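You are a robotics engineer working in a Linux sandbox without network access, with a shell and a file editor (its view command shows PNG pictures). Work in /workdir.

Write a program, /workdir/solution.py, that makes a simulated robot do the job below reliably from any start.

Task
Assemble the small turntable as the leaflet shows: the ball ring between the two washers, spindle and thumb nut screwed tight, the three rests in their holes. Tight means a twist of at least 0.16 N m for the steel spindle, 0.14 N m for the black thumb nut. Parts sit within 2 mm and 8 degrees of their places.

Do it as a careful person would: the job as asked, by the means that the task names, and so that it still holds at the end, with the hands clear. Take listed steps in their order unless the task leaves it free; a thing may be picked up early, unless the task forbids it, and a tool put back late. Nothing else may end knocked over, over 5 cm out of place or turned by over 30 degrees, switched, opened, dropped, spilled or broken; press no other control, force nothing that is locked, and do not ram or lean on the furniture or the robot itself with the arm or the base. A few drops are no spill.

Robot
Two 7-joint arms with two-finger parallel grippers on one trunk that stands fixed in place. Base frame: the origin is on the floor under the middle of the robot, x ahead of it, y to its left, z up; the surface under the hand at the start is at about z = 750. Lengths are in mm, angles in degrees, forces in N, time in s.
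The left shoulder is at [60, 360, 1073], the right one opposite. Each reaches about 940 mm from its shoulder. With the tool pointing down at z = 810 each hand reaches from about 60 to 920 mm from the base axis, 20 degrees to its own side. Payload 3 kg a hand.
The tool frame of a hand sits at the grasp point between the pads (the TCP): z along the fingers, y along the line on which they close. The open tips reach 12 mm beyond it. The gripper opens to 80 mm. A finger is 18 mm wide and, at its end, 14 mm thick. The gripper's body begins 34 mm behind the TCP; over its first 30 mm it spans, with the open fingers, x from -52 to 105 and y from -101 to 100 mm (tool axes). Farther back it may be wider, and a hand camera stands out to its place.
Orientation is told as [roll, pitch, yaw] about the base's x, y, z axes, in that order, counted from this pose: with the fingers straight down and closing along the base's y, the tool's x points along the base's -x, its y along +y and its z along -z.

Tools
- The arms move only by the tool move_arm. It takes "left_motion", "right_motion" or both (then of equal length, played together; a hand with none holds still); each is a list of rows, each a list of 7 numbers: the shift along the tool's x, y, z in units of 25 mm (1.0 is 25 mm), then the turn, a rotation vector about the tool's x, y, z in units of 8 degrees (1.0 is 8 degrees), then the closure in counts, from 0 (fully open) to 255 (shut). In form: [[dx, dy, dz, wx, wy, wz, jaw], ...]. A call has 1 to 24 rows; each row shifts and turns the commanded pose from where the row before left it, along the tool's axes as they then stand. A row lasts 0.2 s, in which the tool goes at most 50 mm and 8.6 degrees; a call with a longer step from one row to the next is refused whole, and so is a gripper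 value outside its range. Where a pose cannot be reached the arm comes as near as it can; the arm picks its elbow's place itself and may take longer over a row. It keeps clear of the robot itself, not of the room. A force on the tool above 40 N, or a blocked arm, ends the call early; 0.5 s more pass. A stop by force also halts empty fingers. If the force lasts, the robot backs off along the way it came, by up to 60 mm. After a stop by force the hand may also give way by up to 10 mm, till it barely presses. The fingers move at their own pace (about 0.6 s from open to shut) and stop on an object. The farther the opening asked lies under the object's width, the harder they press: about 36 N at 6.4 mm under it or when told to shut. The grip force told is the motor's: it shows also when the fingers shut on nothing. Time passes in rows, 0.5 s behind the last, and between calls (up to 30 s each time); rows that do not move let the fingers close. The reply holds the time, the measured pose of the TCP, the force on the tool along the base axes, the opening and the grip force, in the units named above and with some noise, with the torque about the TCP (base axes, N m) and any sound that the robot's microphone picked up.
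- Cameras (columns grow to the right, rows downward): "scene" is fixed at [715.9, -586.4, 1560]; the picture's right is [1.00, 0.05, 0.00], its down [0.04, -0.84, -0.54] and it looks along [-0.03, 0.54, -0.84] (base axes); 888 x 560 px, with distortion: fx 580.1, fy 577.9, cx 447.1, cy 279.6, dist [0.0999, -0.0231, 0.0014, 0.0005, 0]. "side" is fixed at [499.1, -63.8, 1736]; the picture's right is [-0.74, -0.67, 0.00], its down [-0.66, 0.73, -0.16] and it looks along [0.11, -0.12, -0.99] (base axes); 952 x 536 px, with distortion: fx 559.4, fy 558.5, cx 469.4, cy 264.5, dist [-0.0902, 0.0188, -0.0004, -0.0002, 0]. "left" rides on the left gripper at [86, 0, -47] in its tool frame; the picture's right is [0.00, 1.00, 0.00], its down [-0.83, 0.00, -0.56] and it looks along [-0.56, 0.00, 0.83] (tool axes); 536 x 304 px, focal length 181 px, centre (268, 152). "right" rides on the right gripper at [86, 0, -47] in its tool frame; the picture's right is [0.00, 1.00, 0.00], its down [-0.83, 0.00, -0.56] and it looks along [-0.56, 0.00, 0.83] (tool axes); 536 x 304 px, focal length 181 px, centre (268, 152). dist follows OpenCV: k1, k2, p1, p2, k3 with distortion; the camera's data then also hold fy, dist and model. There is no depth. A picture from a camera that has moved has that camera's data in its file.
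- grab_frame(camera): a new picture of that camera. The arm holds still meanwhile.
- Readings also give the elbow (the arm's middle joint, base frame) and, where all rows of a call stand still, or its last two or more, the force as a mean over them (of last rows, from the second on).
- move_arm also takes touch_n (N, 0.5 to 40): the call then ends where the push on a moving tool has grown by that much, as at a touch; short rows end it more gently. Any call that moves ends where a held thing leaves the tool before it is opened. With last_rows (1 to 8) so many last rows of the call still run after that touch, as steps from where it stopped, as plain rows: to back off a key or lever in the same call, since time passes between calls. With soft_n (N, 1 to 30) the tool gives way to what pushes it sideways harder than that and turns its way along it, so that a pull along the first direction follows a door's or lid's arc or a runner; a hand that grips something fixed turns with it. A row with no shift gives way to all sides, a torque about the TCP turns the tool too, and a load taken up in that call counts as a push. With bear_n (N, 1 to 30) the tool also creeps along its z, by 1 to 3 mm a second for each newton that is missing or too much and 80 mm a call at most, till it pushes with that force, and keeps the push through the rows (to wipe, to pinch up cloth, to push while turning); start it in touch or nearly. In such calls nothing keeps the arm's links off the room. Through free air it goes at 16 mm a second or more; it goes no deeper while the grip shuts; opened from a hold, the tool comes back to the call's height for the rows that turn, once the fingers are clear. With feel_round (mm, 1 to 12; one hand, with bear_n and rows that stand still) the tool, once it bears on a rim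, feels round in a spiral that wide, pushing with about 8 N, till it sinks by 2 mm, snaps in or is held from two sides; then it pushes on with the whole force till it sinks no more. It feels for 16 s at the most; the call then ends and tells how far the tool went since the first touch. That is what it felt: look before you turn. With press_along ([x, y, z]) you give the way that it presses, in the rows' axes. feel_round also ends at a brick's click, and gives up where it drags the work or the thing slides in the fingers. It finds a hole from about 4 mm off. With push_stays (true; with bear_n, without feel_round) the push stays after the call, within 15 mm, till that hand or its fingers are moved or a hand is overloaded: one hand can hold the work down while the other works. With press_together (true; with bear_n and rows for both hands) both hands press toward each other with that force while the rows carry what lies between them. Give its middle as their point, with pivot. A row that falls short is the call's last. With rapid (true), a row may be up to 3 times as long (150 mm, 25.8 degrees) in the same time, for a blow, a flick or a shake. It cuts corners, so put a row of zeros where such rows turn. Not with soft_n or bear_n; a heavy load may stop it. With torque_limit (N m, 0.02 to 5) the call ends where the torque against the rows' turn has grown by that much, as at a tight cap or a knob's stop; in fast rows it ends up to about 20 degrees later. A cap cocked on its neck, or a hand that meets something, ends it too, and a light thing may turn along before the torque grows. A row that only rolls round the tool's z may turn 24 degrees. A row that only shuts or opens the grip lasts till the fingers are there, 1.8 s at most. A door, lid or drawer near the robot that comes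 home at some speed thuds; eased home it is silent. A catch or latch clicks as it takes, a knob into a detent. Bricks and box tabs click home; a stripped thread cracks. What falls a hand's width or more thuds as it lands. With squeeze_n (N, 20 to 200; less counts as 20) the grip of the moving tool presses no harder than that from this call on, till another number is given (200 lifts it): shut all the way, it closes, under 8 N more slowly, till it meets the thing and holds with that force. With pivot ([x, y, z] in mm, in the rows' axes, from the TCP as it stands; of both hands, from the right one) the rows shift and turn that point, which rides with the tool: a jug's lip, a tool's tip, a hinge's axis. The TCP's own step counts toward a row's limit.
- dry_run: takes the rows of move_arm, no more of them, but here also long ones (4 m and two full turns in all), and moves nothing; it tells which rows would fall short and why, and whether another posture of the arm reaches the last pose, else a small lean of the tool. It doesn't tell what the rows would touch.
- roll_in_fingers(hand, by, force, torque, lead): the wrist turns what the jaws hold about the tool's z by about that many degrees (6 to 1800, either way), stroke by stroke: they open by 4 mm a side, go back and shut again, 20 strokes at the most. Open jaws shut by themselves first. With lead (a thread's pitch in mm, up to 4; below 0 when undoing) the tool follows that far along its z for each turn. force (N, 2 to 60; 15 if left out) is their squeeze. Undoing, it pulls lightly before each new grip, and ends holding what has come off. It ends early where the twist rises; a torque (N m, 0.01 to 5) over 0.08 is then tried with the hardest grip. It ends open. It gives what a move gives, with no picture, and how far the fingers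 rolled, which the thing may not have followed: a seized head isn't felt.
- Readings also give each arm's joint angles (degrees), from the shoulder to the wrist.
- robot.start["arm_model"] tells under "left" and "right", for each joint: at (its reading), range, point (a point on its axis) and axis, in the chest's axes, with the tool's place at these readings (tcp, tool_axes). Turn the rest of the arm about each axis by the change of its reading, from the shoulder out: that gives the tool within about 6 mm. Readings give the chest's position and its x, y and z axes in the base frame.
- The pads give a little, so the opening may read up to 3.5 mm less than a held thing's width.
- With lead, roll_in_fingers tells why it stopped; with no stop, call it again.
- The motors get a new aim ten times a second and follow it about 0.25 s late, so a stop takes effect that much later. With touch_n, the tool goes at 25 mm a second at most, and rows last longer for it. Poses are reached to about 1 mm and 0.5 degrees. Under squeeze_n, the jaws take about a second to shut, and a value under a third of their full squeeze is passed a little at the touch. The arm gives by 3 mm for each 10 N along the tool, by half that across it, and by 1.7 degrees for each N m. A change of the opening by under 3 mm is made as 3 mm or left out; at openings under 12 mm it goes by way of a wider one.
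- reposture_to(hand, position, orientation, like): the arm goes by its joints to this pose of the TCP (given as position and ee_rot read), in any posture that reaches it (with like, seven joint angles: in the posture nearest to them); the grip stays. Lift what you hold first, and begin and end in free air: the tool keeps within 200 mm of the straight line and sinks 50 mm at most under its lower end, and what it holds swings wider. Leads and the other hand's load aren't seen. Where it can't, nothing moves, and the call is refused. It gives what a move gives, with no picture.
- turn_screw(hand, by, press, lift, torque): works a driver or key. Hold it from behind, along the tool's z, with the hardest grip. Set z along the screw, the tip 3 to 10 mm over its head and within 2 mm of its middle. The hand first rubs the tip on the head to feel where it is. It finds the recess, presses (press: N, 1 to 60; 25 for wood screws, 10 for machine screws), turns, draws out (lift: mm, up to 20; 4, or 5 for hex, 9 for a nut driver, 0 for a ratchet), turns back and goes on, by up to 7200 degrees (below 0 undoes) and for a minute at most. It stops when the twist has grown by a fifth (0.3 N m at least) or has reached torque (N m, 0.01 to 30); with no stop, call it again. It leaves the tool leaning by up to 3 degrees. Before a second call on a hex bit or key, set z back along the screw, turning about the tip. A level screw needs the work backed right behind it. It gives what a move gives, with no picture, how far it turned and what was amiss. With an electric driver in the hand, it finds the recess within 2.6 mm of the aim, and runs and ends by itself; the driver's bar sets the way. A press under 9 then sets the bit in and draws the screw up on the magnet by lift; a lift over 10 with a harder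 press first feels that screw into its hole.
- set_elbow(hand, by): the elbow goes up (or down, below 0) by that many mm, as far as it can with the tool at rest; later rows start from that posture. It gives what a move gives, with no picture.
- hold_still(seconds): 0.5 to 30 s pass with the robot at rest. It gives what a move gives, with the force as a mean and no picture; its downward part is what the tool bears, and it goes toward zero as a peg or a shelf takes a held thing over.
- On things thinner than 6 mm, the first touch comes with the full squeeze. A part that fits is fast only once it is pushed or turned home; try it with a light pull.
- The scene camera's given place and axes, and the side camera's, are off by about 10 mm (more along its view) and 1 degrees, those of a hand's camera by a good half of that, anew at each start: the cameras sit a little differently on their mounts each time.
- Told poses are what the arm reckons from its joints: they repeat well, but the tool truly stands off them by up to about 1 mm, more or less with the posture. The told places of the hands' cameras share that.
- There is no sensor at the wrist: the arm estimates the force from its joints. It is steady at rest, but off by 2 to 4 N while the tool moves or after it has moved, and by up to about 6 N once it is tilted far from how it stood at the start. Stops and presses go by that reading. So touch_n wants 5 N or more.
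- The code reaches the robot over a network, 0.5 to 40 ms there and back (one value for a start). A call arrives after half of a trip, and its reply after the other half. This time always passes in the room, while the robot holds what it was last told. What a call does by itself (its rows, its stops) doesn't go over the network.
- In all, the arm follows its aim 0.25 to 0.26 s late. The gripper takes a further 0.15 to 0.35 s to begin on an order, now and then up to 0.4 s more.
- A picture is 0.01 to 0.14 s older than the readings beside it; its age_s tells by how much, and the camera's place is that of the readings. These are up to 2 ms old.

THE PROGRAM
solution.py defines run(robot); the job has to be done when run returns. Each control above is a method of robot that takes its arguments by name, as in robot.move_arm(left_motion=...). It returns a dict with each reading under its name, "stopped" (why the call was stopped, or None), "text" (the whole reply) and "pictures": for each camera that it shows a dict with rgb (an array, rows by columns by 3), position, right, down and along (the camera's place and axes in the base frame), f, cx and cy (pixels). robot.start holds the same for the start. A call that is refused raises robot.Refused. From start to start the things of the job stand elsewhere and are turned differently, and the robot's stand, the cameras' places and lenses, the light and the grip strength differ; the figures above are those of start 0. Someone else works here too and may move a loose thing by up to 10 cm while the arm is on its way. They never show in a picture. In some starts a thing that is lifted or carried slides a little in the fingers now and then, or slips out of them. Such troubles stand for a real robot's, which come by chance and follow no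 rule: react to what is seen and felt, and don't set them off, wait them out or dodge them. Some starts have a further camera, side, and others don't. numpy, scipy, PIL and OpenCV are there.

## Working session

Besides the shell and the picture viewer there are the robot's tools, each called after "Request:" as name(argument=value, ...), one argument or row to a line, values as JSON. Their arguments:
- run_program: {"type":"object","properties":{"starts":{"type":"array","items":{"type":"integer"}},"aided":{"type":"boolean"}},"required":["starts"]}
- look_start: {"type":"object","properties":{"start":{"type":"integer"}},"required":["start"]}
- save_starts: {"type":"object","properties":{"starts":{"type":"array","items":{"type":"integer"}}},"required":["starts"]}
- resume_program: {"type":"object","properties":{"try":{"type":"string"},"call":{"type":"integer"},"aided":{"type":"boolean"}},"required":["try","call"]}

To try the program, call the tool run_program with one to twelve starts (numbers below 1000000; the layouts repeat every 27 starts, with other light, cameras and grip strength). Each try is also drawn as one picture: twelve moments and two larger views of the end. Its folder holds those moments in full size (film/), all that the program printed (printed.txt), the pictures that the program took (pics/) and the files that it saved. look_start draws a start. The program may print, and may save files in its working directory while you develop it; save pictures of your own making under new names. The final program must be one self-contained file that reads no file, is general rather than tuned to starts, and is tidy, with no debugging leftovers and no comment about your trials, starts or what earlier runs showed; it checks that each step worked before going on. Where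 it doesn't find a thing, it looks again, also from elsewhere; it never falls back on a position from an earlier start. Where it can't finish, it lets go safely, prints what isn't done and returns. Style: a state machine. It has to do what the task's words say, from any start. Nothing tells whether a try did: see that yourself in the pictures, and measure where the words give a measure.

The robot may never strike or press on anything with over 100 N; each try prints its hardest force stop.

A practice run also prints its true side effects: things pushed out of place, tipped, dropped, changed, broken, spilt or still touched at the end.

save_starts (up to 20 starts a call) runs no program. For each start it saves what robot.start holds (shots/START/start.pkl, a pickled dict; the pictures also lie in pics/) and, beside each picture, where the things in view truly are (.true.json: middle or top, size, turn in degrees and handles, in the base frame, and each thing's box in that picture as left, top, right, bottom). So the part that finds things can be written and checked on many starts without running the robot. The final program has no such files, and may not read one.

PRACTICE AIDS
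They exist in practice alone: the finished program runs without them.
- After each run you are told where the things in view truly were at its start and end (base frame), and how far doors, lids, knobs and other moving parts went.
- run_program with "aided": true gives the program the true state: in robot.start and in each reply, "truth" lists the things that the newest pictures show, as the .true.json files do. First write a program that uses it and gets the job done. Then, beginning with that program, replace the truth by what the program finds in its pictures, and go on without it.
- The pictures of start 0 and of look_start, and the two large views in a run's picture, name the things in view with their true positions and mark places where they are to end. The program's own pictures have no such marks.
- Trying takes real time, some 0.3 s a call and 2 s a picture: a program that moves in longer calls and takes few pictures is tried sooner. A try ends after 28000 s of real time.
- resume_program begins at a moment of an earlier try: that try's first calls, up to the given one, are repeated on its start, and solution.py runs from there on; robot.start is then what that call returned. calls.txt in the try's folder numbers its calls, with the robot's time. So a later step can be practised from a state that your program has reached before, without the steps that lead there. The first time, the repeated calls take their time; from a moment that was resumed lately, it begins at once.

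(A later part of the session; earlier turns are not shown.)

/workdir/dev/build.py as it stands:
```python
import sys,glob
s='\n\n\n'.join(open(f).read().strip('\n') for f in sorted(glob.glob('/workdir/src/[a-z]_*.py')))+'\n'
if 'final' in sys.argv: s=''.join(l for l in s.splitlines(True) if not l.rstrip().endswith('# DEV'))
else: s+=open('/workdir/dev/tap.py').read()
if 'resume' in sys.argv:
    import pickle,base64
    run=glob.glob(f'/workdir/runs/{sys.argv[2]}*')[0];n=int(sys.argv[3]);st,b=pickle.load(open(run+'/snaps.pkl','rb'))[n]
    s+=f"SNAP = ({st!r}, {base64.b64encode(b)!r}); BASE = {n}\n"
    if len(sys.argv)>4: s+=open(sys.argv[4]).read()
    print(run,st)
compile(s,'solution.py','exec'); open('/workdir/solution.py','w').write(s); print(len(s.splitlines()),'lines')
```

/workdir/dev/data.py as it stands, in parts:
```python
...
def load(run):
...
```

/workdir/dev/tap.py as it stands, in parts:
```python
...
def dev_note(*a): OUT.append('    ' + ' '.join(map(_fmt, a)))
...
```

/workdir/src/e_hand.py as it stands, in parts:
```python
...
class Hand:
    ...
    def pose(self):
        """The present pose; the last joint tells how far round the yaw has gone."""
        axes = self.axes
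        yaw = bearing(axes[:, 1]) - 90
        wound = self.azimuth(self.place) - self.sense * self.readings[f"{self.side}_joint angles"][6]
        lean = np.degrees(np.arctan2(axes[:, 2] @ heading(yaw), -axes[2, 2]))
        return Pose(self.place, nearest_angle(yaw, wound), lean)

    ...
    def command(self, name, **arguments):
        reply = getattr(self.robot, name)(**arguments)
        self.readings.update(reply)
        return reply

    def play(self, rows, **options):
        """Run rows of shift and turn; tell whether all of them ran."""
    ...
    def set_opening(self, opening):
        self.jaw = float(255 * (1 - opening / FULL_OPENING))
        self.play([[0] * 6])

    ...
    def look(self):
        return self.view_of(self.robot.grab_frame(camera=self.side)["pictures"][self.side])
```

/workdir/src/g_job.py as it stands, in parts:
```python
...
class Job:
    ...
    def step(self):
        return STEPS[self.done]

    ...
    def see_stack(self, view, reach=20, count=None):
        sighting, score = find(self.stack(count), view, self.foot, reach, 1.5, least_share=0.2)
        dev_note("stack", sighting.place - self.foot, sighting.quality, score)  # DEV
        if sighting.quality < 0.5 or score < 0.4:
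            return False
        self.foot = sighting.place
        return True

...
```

```bash
cd /workdir && cat runs/017_start1/notes.txt | cut -c1-230 | tail -60; ls runs/017_start1 | head -20
```

```text
#36 t210 1 washer PLAN foot[654, -89, 767]t0 washer[649, -271, 776]t0 washer[700, -226, 776]t0
    plan right ([ 697.8  -228.08  780.  ] 15.00 0) 48.93
#36 t210 1 washer APPROACH 
    part [1.08 1.52 0.  ] 1.00 0.96
#40 t216 1 washer GRASP foot[654, -89, 767]t0 washer[649, -271, 776]t0 washer[700, -226, 776]t0
    grasp 0.80 [0.32 0.16 0.6 ] 38.90
    held 1.57 0.71 0.93 0.39 free [-0.14 -0.31  0.1 ] [-0.02  0.23  0.  ] 0.83
#45 t223 1 washer ALIGN 
    held -0.03 0.73 0.80 0.39 free [-0.42 -0.36  0.22] [-0.03  0.29  0.  ] 0.82
    stack [ 0.21 -0.37  0.  ] 1.00 0.77
#48 t226 1 washer SEAT foot[654, -89, 767]t0 washer[649, -271, 776]t0 washer[655, -88, 871]t1
    entry [ 0.16 -0.12  2.37]
    seat 26.07 [ 0.16 -0.02 26.07] (1.30 -1.40 0.80) stopped in row 6 (ri ()
    press 29.60
#58 t240 1 washer INSPECT 
    stack [ 0.1   0.21 -0.  ] 1.00 0.75
    inspect [-0.29 -0.28 -2.6 ] [-0.64  0.29] 0.79
#62 t244 2 ring PLAN foot[654, -89, 767]t0 ring[751, -181, 777]t0
    plan right ([ 748.34 -182.58  780.  ] 15.00 0) 45.12
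#62 t244 2 ring APPROACH 
    part [ 2.01  1.19 -0.  ] 0.91 0.84
#66 t250 2 ring GRASP foot[654, -89, 767]t0 ring[751, -181, 777]t0
    grasp 0.70 [0.55 0.1  0.4 ] 39.20
    held -0.12 0.79 0.94 0.65 free [-0.65 -0.22  0.36] [ 0.64  0.02 -0.  ] 0.83
#71 t256 2 ring ALIGN 
    held -0.06 0.89 0.96 0.69 free [-0.91 -0.24  0.52] [ 0.82 -0.05  0.  ] 0.97
    stack [-0.21 -0.35 -0.  ] 0.86 0.70
#74 t260 2 ring SEAT foot[654, -89, 767]t0 ring[655, -89, 872]t0
    entry [-0.22 -0.08  3.4 ]
    seat -1.30 [-0.22  0.02 -1.3 ] (0.20 0.20 0.40) None ()
#79 t268 2 ring INSPECT 
    stack [ 0.07  0.12 -0.  ] 0.95 0.70
    inspect [ 0.03 -0.14  0.2 ] [-0.08  0.02] 0.93
#83 t272 3 washer PLAN foot[654, -89, 767]t0 washer[649, -271, 776]t0 washer[654, -89, 798]t0
    plan right ([ 647.27 -273.58  780.  ] 0.00 0) 41.22
#83 t272 3 washer APPROACH 
    part [0.84 2.69 0.  ] 1.00 0.96
#87 t278 3 washer GRASP foot[654, -89, 767]t0 washer[649, -271, 776]t0 washer[654, -89, 798]t0
    grasp 0.20 [ 0.39 -0.41  0.1 ] 38.50
    held 0.48 0.68 0.87 0.40 free [-0.11 -0.39  0.08] [0.09 0.4  0.  ] 0.79
#92 t285 3 washer ALIGN 
    held 0.53 0.73 0.79 0.37 free [-0.05 -0.45 -0.01] [-0.09  0.33  0.  ] 0.80
    stack [-0.33 -0.15 -0.  ] 1.00 0.76
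#95 t288 3 washer SEAT foot[654, -89, 767]t0 washer[654, -88, 871]t1 washer[654, -89, 798]t0
    entry [-0.02  0.03  3.4 ]
    seat -0.20 [-0.42  0.43 -0.2 ] (1.20 0.30 -0.10) None ()
#102 t299 3 washer INSPECT 
    stack [0.12 0.31 0.  ] 0.98 0.73
    inspect [-0.32 -0.75  0.49] [ 0.2  -1.65] 0.94
#106 t304 4 head PLAN foot[654, -89, 767]t0 head[497, 9, 761]t0
    plan right ([495.23  10.68 773.  ] 45.00 0) 17.85
#106 t304 4 head APPROACH 
    part [ 0.7  -2.08 -0.  ] 0.98 0.93
#110 t309 4 head GRASP foot[654, -89, 767]t0 head[497, 9, 761]t0
    grasp 0.00 [-0.02  0.01  0.  ] 41.80
    held -0.00 0.87 0.80 0.04 free [ 0.17 -0.2  -0.07] [ 0.05 -0.15  0.  ] 0.98
#115 t315 4 head ALIGN 
    held -0.01 0.85 0.80 0.05 free [ 0.13 -0.22 -0.07] [ 0.12 -0.12  0.  ] 0.94
    stack [-0.3  -0.06  0.  ] 1.00 0.34
#118 t319 4 head GIVE_UP foot[654, -89, 767]t0 head[715, -54, 941]t0
calls.txt
film
film.png
log.pkl
notes.txt
pics
printed.txt
snaps.pkl
solution.py
```

View /workdir/start0/pics/000_scene.png

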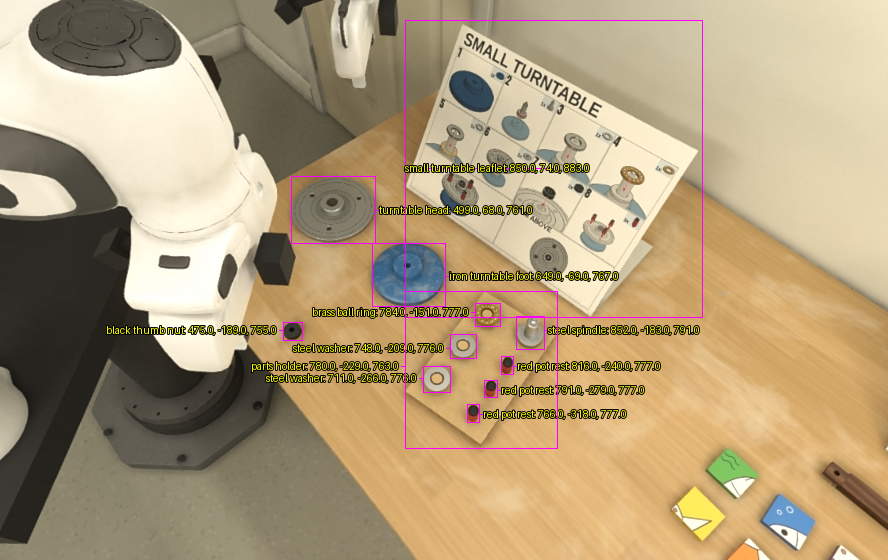

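```bash
cd /workdir && sed -i 's/if sighting.quality < 0.5 or score < 0.4:/if sighting.quality < 0.5 or score < 0.25:/' src/g_job.py && python dev/build.py resume 017_start1 115 && sed -n 110,120p runs/017_start1/calls.txt | cut -c1-200; grep -v "^    held\|^    stack" runs/017_start4/notes.txt | cut -c1-200
```

```text
/workdir/runs/017_start1 ALIGN
1214 lines
110 308.6 s grab_frame
111 309.8 s move_arm
112 311.5 s move_arm
113 313.2 s move_arm
114 313.2 s grab_frame
115 315.0 s move_arm
116 316.5 s move_arm
117 318.9 s move_arm
118 318.9 s grab_frame
#0 t0 0 spindle SURVEY 
    cal [717.08 -71.14 750.  ] 0.32 0.41
    cal [712.05 -84.27 750.  ] 0.28 0.41
    cal [715.41 -90.72 750.  ] 0.30 0.43
    cal [728.03 -79.09 750.  ] 0.30 0.39
    mount [ 0.13 -3.44 -5.28  0.12 -0.43  0.15] [720.27 -80.38 750.  ] 0.95
#14 t31 0 spindle PLAN foot[720, -81, 767]t0 spindle[904, -212, 791]t0
    plan right ([ 900.24 -209.44  798.  ] 15.00 22) 27.85
#14 t31 0 spindle APPROACH 
    part [ 5.22 -1.27  0.  ] 0.77 0.74
#18 t45 0 spindle GRASP foot[720, -81, 767]t0 spindle[904, -212, 791]t0
    grasp 1.00 [-0.06  0.02  1.1 ] 19.60
#23 t50 0 spindle ALIGN 
#27 t56 0 spindle SEAT foot[720, -81, 767]t0 spindle[720, -82, 854]t1
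    entry [0.03 0.06 3.5 ]
    seat -0.40 [-0.07  0.46 -0.4 ] (0.90 0.30 -3.10) stopped in row 4 (ri ()
#35 t66 0 spindle SCREW 
    roll [719.8 -80.6 821.4] -90.30 (fingers rolled: 1020.0)
    roll [720.  -81.  818.3] -13.30 (fingers rolled: 1032.0 stopped: the twist at the wrist rose to the torque asked for)
#48 t226 0 spindle INSPECT 
    inspect [-0.63 -0.42  1.13] [ 0.08 -0.01] 0.89
#51 t230 1 washer PLAN foot[719, -82, 767]t0 washer[756, -281, 776]t0 washer[798, -227, 776]t0
    plan right ([ 794.53 -229.05  780.  ] 15.00 0) 48.96
#51 t230 1 washer APPROACH 
    part [4.01 2.43 0.  ] 0.98 0.97
#55 t236 1 washer GRASP foot[719, -82, 767]t0 washer[756, -281, 776]t0 washer[798, -227, 776]t0
    grasp 0.60 [ 0.17 -0.38 -0.5 ] 38.40
#60 t242 1 washer ALIGN 
#63 t246 1 washer SEAT foot[719, -82, 767]t0 washer[756, -281, 776]t0 washer[719, -82, 871]t1
    entry [-0.02  0.08  3.  ]
    seat 0.70 [-0.32 -0.22  0.7 ] (0.70 1.30 0.10) None ()
#67 t254 1 washer INSPECT 
    inspect [-0.27 -0.66  0.95] [-1.21 -1.43] 0.77
#71 t258 2 ring PLAN foot[719, -82, 767]t0 ring[840, -174, 777]t0
    plan right ([ 834.09 -174.14  780.97] 15.00 8) 49.98
#71 t258 2 ring APPROACH 
    part [6.21 1.27 0.  ] 0.85 0.71
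#75 t264 2 ring GRASP foot[719, -82, 767]t0 ring[840, -174, 777]t0
    grasp 0.63 [ 0.29 -0.03  0.43] 38.60
#82 t272 2 ring ALIGN 
#85 t276 2 ring SEAT foot[719, -82, 767]t0 ring[720, -81, 872]t0
    entry [ 0.05 -0.15  3.5 ]
    seat 0.50 [-0.45 -0.15  0.5 ] (1.30 0.70 0.10) None ()
#93 t288 2 ring INSPECT 
    inspect [ 0.15 -0.55  0.28] [-0.18 -0.48] 0.91
#97 t293 3 washer PLAN foot[719, -82, 767]t0 washer[756, -281, 776]t0 washer[719, -82, 798]t0
    plan right ([ 754.56 -284.06  780.  ] 0.00 0) 41.18
#97 t293 3 washer APPROACH 
    part [2.1  3.94 0.  ] 0.97 0.95
#101 t298 3 washer GRASP foot[719, -82, 767]t0 washer[756, -281, 776]t0 washer[719, -82, 798]t0
    grasp 0.10 [0.14 0.22 0.1 ] 38.40
#107 t306 3 washer ALIGN 
#110 t310 3 washer SEAT foot[719, -82, 767]t0 washer[720, -81, 872]t1 washer[719, -82, 798]t0
    entry [-0.09 -0.09  2.6 ]
    seat 0.10 [-0.29  0.01  0.1 ] (0.50 1.10 -0.10) None ()
#115 t318 3 washer INSPECT 
    inspect [-0.43 -0.36  0.52] [-2.01 -2.14] 0.89
#119 t322 4 head PLAN foot[719, -82, 767]t0 head[576, 94, 761]t0
    plan right ([573.27  93.62 773.  ] 45.00 0) 17.84
#119 t322 4 head APPROACH 
    part [2.18 1.54 0.  ] 0.97 0.91
#123 t327 4 head GRASP foot[719, -82, 767]t0 head[576, 94, 761]t0
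    grasp 0.10 [ 0.05 -0.05 -0.1 ] 41.60
#128 t333 4 head ALIGN 
#131 t337 4 head GIVE_UP foot[719, -82, 767]t0 head[787, -64, 940]t0
```

Request:
resume_program(
  try="017_start1",
  call=115,
  aided=true,
)

```text
start 1: the program ran to its end; ended at 622 s after 118 calls; force stops 0; side effects: none; picture: runs/018_start1/film.png
truly, at the start (base frame, mm): iron turntable foot middle [655.0, -88.0, 767.0], turned -42.0 degrees; steel washer middle [649.0, -271.0, 776.0], turned -49.0 degrees; brass ball ring middle [751.0, -181.0, 777.0], turned -49.0 degrees; steel washer middle [700.0, -226.0, 776.0], turned -49.0 degrees; turntable head middle [497.0, 9.0, 761.0], turned 136.0 degrees; red pot rest middle [756.0, -275.0, 777.0], turned -49.0 degrees; red pot rest middle [722.0, -305.0, 777.0], turned -49.0 degrees; red pot rest middle [687.0, -336.0, 777.0], turned -49.0 degrees; steel spindle middle [807.0, -230.0, 791.0], turned 131.0 degrees; black thumb nut middle [451.0, -173.0, 755.0], turned 111.0 degrees; small turntable leaflet middle [738.0, 155.0, 883.0], turned -49.0 degrees; parts holder middle [725.0, -254.0, 763.0], turned -49.0 degrees
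truly, at the end (base frame, mm): iron turntable foot middle [654.0, -89.0, 767.0], turned -43.0 degrees; steel washer middle [654.0, -89.0, 808.0], turned -24.0 degrees; brass ball ring middle [654.0, -89.0, 803.0], turned -40.0 degrees; steel washer middle [654.0, -89.0, 798.0], turned -41.0 degrees; turntable head middle [654.0, -89.0, 821.0], turned 116.0 degrees; red pot rest middle [658.0, -39.0, 830.0], turned -18.0 degrees; red pot rest middle [695.0, -117.0, 830.0], turned -48.0 degrees; red pot rest middle [609.0, -110.0, 830.0], turned -26.0 degrees; steel spindle middle [654.0, -89.0, 809.0], turned -103.0 degrees; black thumb nut middle [654.0, -89.0, 840.0], turned 91.0 degrees; parts holder middle [725.0, -255.0, 763.0], turned -49.0 degrees
The turntable is assembled.
```

```bash
cd /workdir && cut -c1-220 runs/018_start1/notes.txt
```

```text
#115 t315 4 head ALIGN 
    held -0.01 0.86 0.79 0.04 free [ 0.13 -0.22 -0.07] [ 0.11 -0.12  0.  ] 0.94
    stack [ 0.13 -0.12 -0.  ] 1.00 0.34
#118 t319 4 head SEAT foot[654, -89, 767]t0 head[715, -54, 941]t0
    entry [-0.01  0.05  2.9 ]
    seat -0.00 [-0.21  0.25 -0.  ] (-2.50 -0.40 3.80) None ()
#129 t337 4 head INSPECT 
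    stack [-0.41 -0.14 -0.  ] 0.94 0.85
    holes 332 3.00 0.69
    inspect [ 0.24  0.13 -0.37] [ 0.04 -0.17] 0.94
#133 t341 5 nut PLAN foot[654, -89, 767]t0 nut[451, -173, 755]t0
    plan right ([ 450.23 -172.32  764.  ] 30.00 0) 17.97
#133 t341 5 nut APPROACH 
    part [-0.23 -1.61 -0.  ] 1.00 0.98
#137 t346 5 nut GRASP foot[654, -89, 767]t0 nut[451, -173, 755]t0
    grasp 0.00 [0.8  0.23 0.  ] 27.00
    held 0.23 0.99 1.00 0.33 free [ 0.45 -0.21 -0.27] [-0.21 -0.08  0.  ] 1.00
#142 t352 5 nut ALIGN 
    held 0.17 0.99 0.95 0.30 free [ 0.33 -0.2  -0.2 ] [-0.32 -0.07  0.  ] 0.99
    stack [ 0.49  0.24 -0.  ] 0.96 0.90
#145 t356 5 nut SEAT foot[654, -89, 767]t0 nut[654, -89, 884]t0
    entry [0.11 0.23 2.7 ]
    seat -1.50 [-0.19  0.13 -1.5 ] (0.50 0.30 0.30) stopped in row 3 (ri ()
#152 t366 5 nut SCREW 
    roll [654.  -88.3 852.7] -105.60 (fingers rolled: 1020.0)
    roll [653.8 -88.7 850. ] -106.10 (fingers rolled: 900.0)
    roll [653.8 -89.  849.2] 76.90 (fingers rolled: 209.0 stopped: the twist at the wrist rose to the torque asked for)
#156 t521 5 nut INSPECT 
    stack [-0.26 -0.16 -0.  ] 0.95 0.83
    holes 352 2.09 0.65
    inspect [ 0.18 -0.15  0.8 ] [0.4  0.11] 1.00
#160 t527 6 rest PLAN foot[654, -89, 767]t0 rest[756, -275, 777]t0 rest[722, -305, 777]t0 rest[687, -336, 777]t0
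    plan right ([ 754.75 -276.39  782.  ] 15.00 0) 26.26
#160 t527 6 rest APPROACH 
    part [0.86 1.19 0.  ] 1.00 0.96
#164 t532 6 rest GRASP foot[654, -89, 767]t0 rest[756, -275, 777]t0 rest[722, -305, 777]t0 rest[687, -336, 777]t0
    grasp -0.80 [ 0.19 -0.6  -0.6 ] 15.50
    held -0.02 0.71 0.53 0.17 free [ 1.09 -0.17 -1.38] [ 2.1  -0.12  0.05] 0.75
#169 t538 6 rest ALIGN 
    held -0.01 0.73 0.61 0.27 free [ 1.2  -0.22 -1.67] [ 2.71 -0.09  0.07] 0.92
    stack [ 0.24  0.09 -0.  ] 0.86 0.74
    holes 0 2.93 0.48
    hole [-0.7 -0.4  0. ] 1.00 49.54
#173 t543 6 rest SEAT foot[654, -89, 767]t0 rest[659, -39, 874]t0 rest[722, -305, 777]t0 rest[687, -336, 777]t0
    entry [-0.23  0.17  2.7 ]
    seat -0.40 [ 0.07  0.27 -0.4 ] (-0.50 0.20 3.20) None ()
#178 t550 6 rest INSPECT 
    stack [-0.06  0.35 -0.  ] 0.94 0.85
    holes 0 1.60 0.64
    inspect [0. 0. 0.] [0. 0.] 0.00
#182 t555 7 rest PLAN foot[654, -89, 767]t0 rest[659, -39, 830]t0 rest[722, -305, 777]t0 rest[687, -336, 777]t0
    plan right ([ 720.56 -307.17  782.  ] 0.00 0) 26.29
#182 t555 7 rest APPROACH 
    part [0.58 1.51 0.  ] 0.98 0.96
#186 t560 7 rest GRASP foot[654, -89, 767]t0 rest[659, -39, 830]t0 rest[722, -305, 777]t0 rest[687, -336, 777]t0
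    grasp 0.40 [ 0.15 -0.15  0.4 ] 15.50
    held 0.03 0.72 0.55 0.18 free [ 1.19 -0.2  -1.49] [ 2.19 -0.11  0.05] 0.81
#191 t566 7 rest ALIGN 
    held 0.05 0.69 0.62 0.24 free [ 0.93 -0.18 -1.54] [ 2.65 -0.09  0.07] 0.92
    stack [-0.    0.23 -0.  ] 0.86 0.70
    holes 0 2.29 0.40
    hole [-0.99 -0.32  0.  ] 1.00 49.39
#195 t570 7 rest SEAT foot[654, -89, 767]t0 rest[659, -39, 830]t0 rest[695, -118, 875]t0 rest[687, -336, 777]t0
    entry [-0.29  0.06  2.3 ]
    seat -0.50 [ 0.21  0.06 -0.5 ] (-1.50 -0.10 5.30) None ()
#201 t579 7 rest INSPECT 
    stack [ 0.25 -0.52 -0.  ] 0.95 0.86
    holes 0 1.60 0.61
    inspect [0. 0. 0.] [0. 0.] 0.00
#205 t584 8 rest PLAN foot[654, -89, 767]t0 rest[659, -39, 830]t0 rest[695, -118, 830]t0 rest[687, -336, 777]t0
    plan right ([ 686.38 -337.95  782.  ] 0.00 0) 25.99
#205 t584 8 rest APPROACH 
    part [0.31 2.12 0.  ] 0.98 0.96
#209 t589 8 rest GRASP foot[654, -89, 767]t0 rest[659, -39, 830]t0 rest[695, -118, 830]t0 rest[687, -336, 777]t0
    grasp 0.80 [ 0.12 -0.08  0.7 ] 15.50
    held -0.31 0.78 0.55 0.20 free [ 1.21 -0.17 -1.46] [ 2.02 -0.13  0.04] 0.89
#214 t595 8 rest ALIGN 
    held -17.28 0.59 0.94 0.65 free [ 0.84 -0.37 -0.62] [ 0.04 -0.04  0.  ] 0.83
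    stack [ 0.16 -0.09 -0.  ] 0.98 0.76
    holes 0 1.60 0.62
    hole [-0.13 -0.8   0.  ] 1.00 50.44
#218 t600 8 rest SEAT foot[654, -89, 767]t0 rest[659, -39, 830]t0 rest[695, -118, 830]t0 rest[608, -109, 858]t2
    entry [ 0.13 -0.04  3.72]
    seat -0.78 [-0.07 -0.04 -0.78] (-1.00 -1.80 7.00) None ()
#227 t613 8 rest INSPECT 
    stack [ 0.31  0.16 -0.  ] 0.91 0.77
    holes 0 1.52 0.68
    inspect [ 0.02 -0.18  0.34] [-0.13 -1.25] 1.00
#231 t617 9 - PLAN foot[654, -89, 767]t0
#231 t617 9 - FINISH 
```

View /workdir/runs/018_start1/film.png

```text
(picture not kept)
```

```bash
cd /workdir && cat > dev/x_twist.py <<'EOF'
def experiment(job):
    h = job.hand; kind = job.step.kind
    def tr():
        r = h.command("move_arm", right_motion=[[0]*6+[h.jaw]]*3)
        return ' '.join(f"{t['name'].split()[-1]}:{t.get('turn')}" for t in (TAP.truth or []) if t['name'].split()[-1] in (kind,'foot','spindle'))
    h.look(); dev_note([t for t in TAP.truth if t['name'].split()[-1]==kind])
    dev_note('open', h.readings['right_moment'], h.pose.yaw)
    h.set_opening(0)
    h.play([[0]*6]*3)
    dev_note('shut', h.readings['right_moment'], h.pose.yaw, h.readings['right_gripper_force'], h.readings['right_joint angles'][6])
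    for sgn,n in ((1,10),(-1,26)):
      for i in range(n):
        h.play([[0,0,0,0,0,sgn*1/8]]+[[0]*6]*3)
        m=h.readings['right_moment'][2]; y=h.pose.yaw
        if i%2==1: h.look(); s=tr()
        else: s=''
        dev_note(sgn,i,f'{m:.3f}',y,s)
EOF
python dev/build.py resume 018_start1 156 dev/x_twist.py; grep -n "" runs/018_start1/calls.txt | sed -n 150,158p
```

```text
/workdir/runs/018_start1 INSPECT
1231 lines
150:150 363.0 s move_arm
151:151 364.3 s move_arm
152:152 365.6 s move_arm
153:153 427.1 s roll_in_fingers
154:154 486.9 s roll_in_fingers
155:155 520.1 s roll_in_fingers
156:156 521.4 s move_arm
157:157 522.7 s move_arm
158:158 523.8 s move_arm
```

Request:
resume_program(
  try="018_start1",
  call=156,
  aided=true,
)

```text
start 1: the program ran to its end; ended at 593 s after 75 calls; force stops 0; side effects: bw nut is still touched; picture: runs/019_start1/film.png
truly, at the start (base frame, mm): iron turntable foot middle [655.0, -88.0, 767.0], turned -42.0 degrees; steel washer middle [649.0, -271.0, 776.0], turned -49.0 degrees; brass ball ring middle [751.0, -181.0, 777.0], turned -49.0 degrees; steel washer middle [700.0, -226.0, 776.0], turned -49.0 degrees; turntable head middle [497.0, 9.0, 761.0], turned 136.0 degrees; red pot rest middle [756.0, -275.0, 777.0], turned -49.0 degrees; red pot rest middle [722.0, -305.0, 777.0], turned -49.0 degrees; red pot rest middle [687.0, -336.0, 777.0], turned -49.0 degrees; steel spindle middle [807.0, -230.0, 791.0], turned 131.0 degrees; black thumb nut middle [451.0, -173.0, 755.0], turned 111.0 degrees; small turntable leaflet middle [738.0, 155.0, 883.0], turned -49.0 degrees; parts holder middle [725.0, -254.0, 763.0], turned -49.0 degrees
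truly, at the end (base frame, mm): iron turntable foot middle [654.0, -89.0, 767.0], turned -43.0 degrees; steel washer middle [654.0, -89.0, 808.0], turned -23.0 degrees; brass ball ring middle [654.0, -89.0, 803.0], turned -40.0 degrees; steel washer middle [654.0, -89.0, 798.0], turned -41.0 degrees; turntable head middle [654.0, -88.0, 821.0], turned 114.0 degrees; red pot rest middle [756.0, -275.0, 777.0], turned -49.0 degrees; red pot rest middle [722.0, -305.0, 777.0], turned -49.0 degrees; red pot rest middle [687.0, -336.0, 777.0], turned -49.0 degrees; steel spindle middle [654.0, -89.0, 809.0], turned -103.0 degrees; black thumb nut middle [654.0, -89.0, 840.0], turned 102.0 degrees; parts holder middle [725.0, -254.0, 763.0], turned -49.0 degrees; small turntable leaflet middle [738.0, 155.0, 883.0], turned -49.0 degrees; door lever middle [679.0, 695.0, 1021.0], turned to -0.0 degrees (shut 0.0, open 40.0)
truly, parts that move: door lever turns from 0 (shut) to 40 (open) degrees: -0 at the start, -0 to -0 on the way, -0 at the end
```

```bash
cd /workdir && cut -c1-320 runs/019_start1/notes.txt
```

```text
    ({'name': 'black thumb nut', 'centre': [654.0, -89.0, 840.0], 'size': [28.0, 28.0, 11.0], 'yaw': 86.0, 'tilt': 0, 'foot_top_z': [835.0, 846.0]})
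    open (0.16 -0.09 -0.09) 71.50
    shut (0.18 -0.08 -0.12) 71.50 19.90 -39.60
    1 0 0.120 71.10 
    1 1 0.020 70.00 foot:None spindle:None nut:None
    1 2 0.060 69.20 
    1 3 0.130 68.00 foot:None spindle:None nut:None
    1 4 0.270 67.00 
    1 5 0.220 66.20 foot:None spindle:None nut:None
    1 6 0.130 65.20 
    1 7 0.220 64.30 foot:None spindle:None nut:None
    1 8 0.230 63.20 
    1 9 0.160 62.20 foot:None spindle:None nut:None
    -1 0 -0.220 62.50 
    -1 1 -0.150 63.40 foot:None spindle:None nut:None
    -1 2 -0.180 64.40 
    -1 3 -0.130 65.40 foot:None spindle:None nut:None
    -1 4 -0.270 66.20 
    -1 5 -0.340 67.30 foot:None spindle:None nut:None
    -1 6 -0.310 68.00 
    -1 7 -0.320 69.20 foot:None spindle:None nut:None
    -1 8 -0.250 70.00 
    -1 9 -0.270 71.10 foot:None spindle:None nut:None
    -1 10 -0.280 72.20 
    -1 11 -0.310 73.20 foot:None spindle:None nut:None
    -1 12 -0.300 74.30 
    -1 13 -0.370 74.90 foot:None spindle:None nut:None
    -1 14 -0.380 76.10 
    -1 15 -0.350 77.30 foot:None spindle:None nut:None
    -1 16 -0.350 78.00 
    -1 17 -0.330 79.20 foot:None spindle:None nut:None
    -1 18 -0.190 80.40 
    -1 19 -0.270 81.10 foot:None spindle:None nut:None
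    -1 20 -0.230 82.50 
    -1 21 -0.210 83.30 foot:None spindle:None nut:None
    -1 22 -0.250 84.40 
    -1 23 -0.270 85.20 foot:None spindle:None nut:None
    -1 24 -0.190 86.20 
    -1 25 -0.280 87.20 foot:None spindle:None nut:None
```

```bash
cd /workdir && cat > dev/x_twist.py <<'EOF'
def experiment(job):
    h = job.hand; kind = job.step.kind
    def tr():
        h.look()
        return ' '.join(f"{t['name'].split()[-1]}:{t.get('yaw')} z{t['centre'][2]}" for t in (TAP.truth or []) if t['name'].split()[-1] in (kind,'foot','spindle'))
    def sweep(sgn,n,step):
        for i in range(n):
            ms=[]
            for j in range(3):
                h.play([[0,0,0,0,0,sgn*step/8]]+[[0]*6]*8); ms.append(h.readings['right_moment'][2])
            dev_note(sgn,i,np.array(ms),f'{np.mean(ms):.3f}',h.pose.yaw,tr() if h.jaw==255 else '')
    sweep(1,2,2); sweep(-1,2,2)
    h.set_opening(0)
    dev_note('shut', h.readings['right_moment'], h.pose.yaw, h.readings['right_gripper_force'], h.readings['right_joint angles'][6],tr())
    sweep(-1,12,2); sweep(1,15,2)
EOF
python dev/build.py resume 018_start1 156 dev/x_twist.py; python - <<'EOF'
import pickle
st,log=pickle.load(open('/workdir/runs/017_start1/log.pkl','rb'))
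print([(i,r['right_gripper_force']) for i,(n,k,r) in enumerate(log) if r.get('right_gripper_force',0)>5][:60:4])
st,log=pickle.load(open('/workdir/runs/018_start1/log.pkl','rb'))
for n,k,r in log:
    if n=='roll_in_fingers': print(r['text'][:900])
EOF
```

```text
/workdir/runs/018_start1 INSPECT
1229 lines
[(20, 20.5), (25, 19.1), (42, 20.3), (48, 20.2), (52, 19.9), (72, 19.6), (77, 19.8), (93, 19.1), (98, 19.5), (114, 20.0)]
clock: 427.1
left_position: [449.6, 420.0, 1070.1]
left_ee_rot: [0.0, -0.1, -0.1]
left_force: [0.7, -0.4, 0.5]
left_mean force: [0.66, -0.38, 0.49]
left_moment: [0.02, 0.21, 0.04]
left_gripper_width: 79.9
left_gripper_force: 0.0
left_joint angles: [3.2, -27.4, -11.2, 146.0, -5.8, 61.0, -4.0]
left_elbow: [-13.0, 380.0, 1391.1]
right_position: [654.0, -88.3, 852.7]
right_ee_rot: [-0.7, -0.3, -105.6]
right_force: [0.3, -0.1, 0.2]
right_mean force: [0.46, 0.1, 0.23]
right_moment: [0.0, 0.01, -0.1]
right_gripper_width: 41.8
right_gripper_force: 0.1
right_joint angles: [44.1, 36.7, -21.6, 102.3, 18.5, 45.2, 118.7]
right_elbow: [261.0, -206.9, 1280.1]
chest position: [-0.0, 0.1, 1072.9]
chest axes: [[1.0, 0.0, 0.0], [0.0, 1.0, 0.0], [0.0, 0.0, 1.0]]
fingers rolled: 1020.0
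strokes: 7
clock: 486.9
left_position: [449.6, 420.1, 1070.1]
left_ee_rot: [0.0, -0.1, -0.1]
left_force: [1.1, -0.3, 0.7]
left_mean force: [1.11, -0.18, 0.97]
left_moment: [-0.01, 0.1, -0.04]
left_gripper_width: 79.9
left_gripper_force: 0.0
left_joint angles: [3.2, -27.4, -11.2, 146.0, -5.8, 61.0, -4.0]
left_elbow: [-13.0, 380.0, 1391.1]
right_position: [653.8, -88.7, 850.0]
right_ee_rot: [0.4, 0.3, -106.1]
right_force: [-0.5, 1.1, 0.8]
right_mean force: [-0.61, 1.08, 0.46]
right_moment: [-0.05, -0.22, -0.05]
right_gripper_width: 41.8
right_gripper_force: 0.1
right_joint angles: [44.8, 36.7, -22.1, 103.4, 19.1, 43.1, 118.8]
right_elbow: [259.0, -206.1, 1281.0]
chest position: [-0.0, 0.1, 1072.9]
chest axes: [[1.0, 0.0, 0.0], [0.0, 1.0, 0.0], [0.0, 0.0, 1.0]]
fingers rolled: 900.0
strokes: 6
clock: 520.1
left_position: [449.6, 420.0, 1070.1]
left_ee_rot: [0.0, -0.1, -0.1]
left_force: [0.6, -0.2, 0.5]
left_mean force: [0.65, -0.15, 0.45]
left_moment: [-0.05, 0.09, -0.06]
left_gripper_width: 79.9
left_gripper_force: 0.0
left_joint angles: [3.2, -27.4, -11.1, 146.0, -5.8, 61.0, -4.0]
left_elbow: [-13.0, 380.0, 1391.1]
right_position: [653.8, -89.0, 849.2]
right_ee_rot: [-0.4, -0.1, 76.9]
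right_force: [-0.3, -0.8, 0.5]
right_mean force: [-0.52, -0.91, 0.42]
right_moment: [0.08, -0.03, -0.07]
right_gripper_width: 41.8
right_gripper_force: 0.0
right_joint angles: [11.5, 35.3, 14.1, 103.7, -12.3, 42.1, -44.6]
right_elbow: [299.0, -291.0, 1285.1]
chest position: [-0.0, 0.1, 1072.9]
chest axes: [[1.0, 0.0, 0.0], [0.0, 1.0, 0.0], [0.0, 0.0, 1.0]]
fingers rolled: 209.0
strokes: 4
stopped: the twist at the wrist rose to the torque asked for
```

Request:
resume_program(
  try="018_start1",
  call=156,
  aided=true,
)

```text
start 1: the program ran to its end; ended at 741 s after 122 calls; force stops 0; side effects: bw nut is still touched; picture: runs/020_start1/film.png
truly, at the start (base frame, mm): iron turntable foot middle [655.0, -88.0, 767.0], turned -42.0 degrees; steel washer middle [649.0, -271.0, 776.0], turned -49.0 degrees; brass ball ring middle [751.0, -181.0, 777.0], turned -49.0 degrees; steel washer middle [700.0, -226.0, 776.0], turned -49.0 degrees; turntable head middle [497.0, 9.0, 761.0], turned 136.0 degrees; red pot rest middle [756.0, -275.0, 777.0], turned -49.0 degrees; red pot rest middle [722.0, -305.0, 777.0], turned -49.0 degrees; red pot rest middle [687.0, -336.0, 777.0], turned -49.0 degrees; steel spindle middle [807.0, -230.0, 791.0], turned 131.0 degrees; black thumb nut middle [451.0, -173.0, 755.0], turned 111.0 degrees; small turntable leaflet middle [738.0, 155.0, 883.0], turned -49.0 degrees; parts holder middle [725.0, -254.0, 763.0], turned -49.0 degrees
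truly, at the end (base frame, mm): iron turntable foot middle [654.0, -89.0, 767.0], turned -43.0 degrees; turntable head middle [654.0, -88.0, 821.0], turned 114.0 degrees; red pot rest middle [756.0, -275.0, 777.0], turned -49.0 degrees; red pot rest middle [722.0, -305.0, 777.0], turned -49.0 degrees; red pot rest middle [687.0, -336.0, 777.0], turned -49.0 degrees; steel spindle middle [654.0, -89.0, 809.0], turned -103.0 degrees; black thumb nut middle [654.0, -89.0, 840.0], turned 82.0 degrees; parts holder middle [725.0, -254.0, 763.0], turned -49.0 degrees; small turntable leaflet middle [738.0, 155.0, 883.0], turned -49.0 degrees; door lever middle [679.0, 695.0, 1021.0], turned to -0.0 degrees (shut 0.0, open 40.0)
truly, parts that move: door lever turns from 0 (shut) to 40 (open) degrees: -0 at the start, -0 to -0 on the way, -0 at the end
```

```bash
cd /workdir && cut -c1-320 runs/020_start1/notes.txt
```

```text
    1 0 [-0.06 -0.11 -0.07] -0.080 65.50 
    1 1 [-0.1  -0.07 -0.09] -0.087 59.40 
    -1 0 [ 0.01  0.   -0.1 ] -0.030 65.40 
    -1 1 [-0.19 -0.13 -0.02] -0.113 71.50 
    shut (0.02 -0.07 -0.01) 71.50 19.80 -39.60 foot:-43.0 z767.0 spindle:-103.0 z809.0 nut:86.0 z840.0
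    -1 0 [-0.29 -0.34 -0.31] -0.313 77.00 foot:-43.0 z767.0 spindle:-103.0 z809.0 nut:91.0 z840.0
    -1 1 [-0.33 -0.26 -0.21] -0.267 83.20 foot:-43.0 z767.0 spindle:-103.0 z809.0 nut:97.0 z840.0
    -1 2 [-0.34 -0.17 -0.18] -0.230 89.20 foot:-43.0 z767.0 spindle:-103.0 z809.0 nut:103.0 z840.0
    -1 3 [-0.1  -0.01 -0.02] -0.043 95.40 foot:-43.0 z767.0 spindle:-103.0 z809.0 nut:109.0 z840.0
    -1 4 [-0.08 -0.06 -0.09] -0.077 101.40 foot:-43.0 z767.0 spindle:-103.0 z809.0 nut:115.0 z840.0
    -1 5 [-0.12 -0.17 -0.16] -0.150 107.20 foot:-43.0 z767.0 spindle:-103.0 z809.0 nut:121.0 z840.0
    -1 6 [-0.14 -0.08 -0.12] -0.113 113.60 foot:-43.0 z767.0 spindle:-103.0 z809.0 nut:127.0 z840.0
    -1 7 [ 0.02  0.01 -0.02] 0.003 119.60 foot:-43.0 z767.0 spindle:-103.0 z809.0 nut:133.0 z840.0
    -1 8 [-0.14 -0.09 -0.09] -0.107 125.30 foot:-43.0 z767.0 spindle:-103.0 z809.0 nut:139.0 z840.0
    -1 9 [-0.06  0.04  0.01] -0.003 131.30 foot:-43.0 z767.0 spindle:-103.0 z809.0 nut:145.0 z840.0
    -1 10 [-0.19 -0.09 -0.13] -0.137 137.40 foot:-43.0 z767.0 spindle:-103.0 z809.0 nut:151.0 z840.0
    -1 11 [-0.01 -0.07 -0.07] -0.050 143.30 foot:-43.0 z767.0 spindle:-103.0 z809.0 nut:157.0 z840.0
    1 0 [ 0.07 -0.07 -0.17] -0.057 137.60 foot:-43.0 z767.0 spindle:-103.0 z809.0 nut:151.0 z840.0
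    1 1 [-0.1  -0.08 -0.13] -0.103 131.80 foot:-43.0 z767.0 spindle:-103.0 z809.0 nut:146.0 z840.0
    1 2 [-0.11 -0.06 -0.08] -0.083 125.80 foot:-43.0 z767.0 spindle:-103.0 z809.0 nut:140.0 z840.0
    1 3 [ 0.01 -0.09 -0.09] -0.057 119.80 foot:-43.0 z767.0 spindle:-103.0 z809.0 nut:134.0 z840.0
    1 4 [-0.09 -0.08 -0.04] -0.070 113.50 foot:-43.0 z767.0 spindle:-103.0 z809.0 nut:127.0 z840.0
    1 5 [-0.12 -0.16 -0.05] -0.110 107.50 foot:-43.0 z767.0 spindle:-103.0 z809.0 nut:121.0 z840.0
    1 6 [-0.03  0.01 -0.17] -0.063 101.60 foot:-43.0 z767.0 spindle:-103.0 z809.0 nut:115.0 z840.0
    1 7 [-0.14 -0.16  0.02] -0.093 95.80 foot:-43.0 z767.0 spindle:-103.0 z809.0 nut:110.0 z840.0
    1 8 [ 0.08 -0.07 -0.09] -0.027 89.70 foot:-43.0 z767.0 spindle:-103.0 z809.0 nut:104.0 z840.0
    1 9 [-0.13 -0.1  -0.09] -0.107 83.90 foot:-43.0 z767.0 spindle:-103.0 z809.0 nut:98.0 z840.0
    1 10 [-0.02  0.03  0.06] 0.023 77.80 foot:-43.0 z767.0 spindle:-103.0 z809.0 nut:93.0 z840.0
    1 11 [0.14 0.15 0.05] 0.113 72.00 foot:-43.0 z767.0 spindle:-103.0 z809.0 nut:87.0 z840.0
    1 12 [0.03 0.11 0.23] 0.123 66.10 foot:-43.0 z767.0 spindle:-103.0 z809.0 nut:83.0 z840.0
    1 13 [0.33 0.19 0.07] 0.197 60.30 foot:-43.0 z767.0 spindle:-103.0 z809.0 nut:83.0 z840.0
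    1 14 [0.14 0.1  0.23] 0.157 54.00 foot:-43.0 z767.0 spindle:-103.0 z809.0 nut:82.0 z840.0
```

```bash
cd /workdir && grep -n "roll\|spindle INSPECT\|spindle SCREW" runs/017_start1/notes.txt | cut -c1-200; sed -i 's/sweep(1,2,2); sweep(-1,2,2)/sweep(1,2,2); sweep(-1,2,2)/; s/sweep(-1,12,2); sweep(1,15,2)/sweep(-1,7,2); sweep(1,12,2)/' dev/x_twist.py; N=$(grep "spindle INSPECT" runs/017_start1/notes.txt | cut -d' ' -f1 | tr -d '#'); python dev/build.py resume 017_start1 $N dev/x_twist.py; echo $N
```

```text
20:#30 t60 0 spindle SCREW 
21:    roll [654.4 -88.7 821.1] -100.10 (fingers rolled: 1030.0)
22:    roll [653.7 -88.7 816.3] 48.20 (fingers rolled: 1046.0 stopped: the twist at the wrist rose to the torque asked for)
23:#33 t206 0 spindle INSPECT 
/workdir/runs/017_start1 INSPECT
1229 lines
33
```

Request:
resume_program(
  try="017_start1",
  call=33,
  aided=true,
)

```text
start 1: the program ran to its end; ended at 369 s after 90 calls; force stops 0; side effects: bw spindle is still touched; picture: runs/021_start1/film.png
truly, at the start (base frame, mm): iron turntable foot middle [655.0, -88.0, 767.0], turned -42.0 degrees; steel washer middle [649.0, -271.0, 776.0], turned -49.0 degrees; brass ball ring middle [751.0, -181.0, 777.0], turned -49.0 degrees; steel washer middle [700.0, -226.0, 776.0], turned -49.0 degrees; turntable head middle [497.0, 9.0, 761.0], turned 136.0 degrees; red pot rest middle [756.0, -275.0, 777.0], turned -49.0 degrees; red pot rest middle [722.0, -305.0, 777.0], turned -49.0 degrees; red pot rest middle [687.0, -336.0, 777.0], turned -49.0 degrees; steel spindle middle [807.0, -230.0, 791.0], turned 131.0 degrees; black thumb nut middle [451.0, -173.0, 755.0], turned 111.0 degrees; small turntable leaflet middle [738.0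, 155.0, 883.0], turned -49.0 degrees; parts holder middle [725.0, -254.0, 763.0], turned -49.0 degrees
truly, at the end (base frame, mm): iron turntable foot middle [654.0, -89.0, 767.0], turned -43.0 degrees; steel washer middle [649.0, -271.0, 776.0], turned -49.0 degrees; brass ball ring middle [751.0, -181.0, 777.0], turned -49.0 degrees; steel washer middle [700.0, -226.0, 776.0], turned -49.0 degrees; turntable head middle [497.0, 9.0, 761.0], turned 136.0 degrees; red pot rest middle [756.0, -275.0, 777.0], turned -49.0 degrees; red pot rest middle [722.0, -305.0, 777.0], turned -49.0 degrees; red pot rest middle [687.0, -336.0, 777.0], turned -49.0 degrees; steel spindle middle [654.0, -89.0, 809.0], turned -103.0 degrees; black thumb nut middle [451.0, -173.0, 755.0], turned 111.0 degrees; parts holder middle [725.0, -254.0, 763.0], turned -49.0 degrees; small turntable leaflet middle [738.0, 155.0, 883.0], turned -49.0 degrees
```

```bash
cd /workdir && cut -c1-320 runs/021_start1/notes.txt
```

```text
    1 0 [-0.07 -0.1  -0.23] -0.133 42.50 
    1 1 [-0.21 -0.12 -0.11] -0.147 36.40 
    -1 0 [-0.15 -0.09 -0.04] -0.093 42.40 
    -1 1 [-0.13 -0.13 -0.08] -0.113 48.50 
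    shut (-0.09 0.14 -0.09) 48.50 19.80 -16.70 foot:-43.0 z767.0 spindle:-97.0 z809.0
    -1 0 [-0.37 -0.33 -0.3 ] -0.333 54.00 foot:-43.0 z767.0 spindle:-93.0 z809.0
    -1 1 [-0.3  -0.25 -0.28] -0.277 60.20 foot:-43.0 z767.0 spindle:-87.0 z809.0
    -1 2 [-0.26 -0.29 -0.15] -0.233 66.20 foot:-43.0 z767.0 spindle:-81.0 z809.0
    -1 3 [-0.13 -0.06 -0.12] -0.103 72.40 foot:-43.0 z767.0 spindle:-75.0 z809.0
    -1 4 [-0.16 -0.1  -0.02] -0.093 78.30 foot:-43.0 z767.0 spindle:-69.0 z809.0
    -1 5 [-0.17 -0.09 -0.16] -0.140 84.50 foot:-43.0 z767.0 spindle:-62.0 z810.0
    -1 6 [-0.12 -0.02 -0.03] -0.057 90.40 foot:-43.0 z767.0 spindle:-56.0 z810.0
    1 0 [-0.03 -0.1  -0.07] -0.067 84.20 foot:-43.0 z767.0 spindle:-62.0 z810.0
    1 1 [-0.08 -0.22 -0.2 ] -0.167 78.30 foot:-43.0 z767.0 spindle:-68.0 z809.0
    1 2 [-0.13 -0.16 -0.13] -0.140 72.30 foot:-43.0 z767.0 spindle:-74.0 z809.0
    1 3 [-0.08 -0.04  0.01] -0.037 66.50 foot:-43.0 z767.0 spindle:-80.0 z809.0
    1 4 [-0.03  0.    0.11] 0.027 60.60 foot:-43.0 z767.0 spindle:-86.0 z809.0
    1 5 [0.05 0.05 0.07] 0.057 54.80 foot:-43.0 z767.0 spindle:-91.0 z809.0
    1 6 [-0.03  0.12  0.2 ] 0.097 48.90 foot:-43.0 z767.0 spindle:-97.0 z809.0
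    1 7 [0.12 0.13 0.1 ] 0.117 42.70 foot:-43.0 z767.0 spindle:-103.0 z809.0
    1 8 [0.16 0.27 0.16] 0.197 36.80 foot:-43.0 z767.0 spindle:-103.0 z809.0
    1 9 [ 0.06  0.02 -0.04] 0.013 30.80 foot:-43.0 z767.0 spindle:-103.0 z809.0
    1 10 [-0.07 -0.04 -0.02] -0.043 24.70 foot:-43.0 z767.0 spindle:-103.0 z809.0
    1 11 [0.06 0.04 0.11] 0.070 18.80 foot:-43.0 z767.0 spindle:-103.0 z809.0
```

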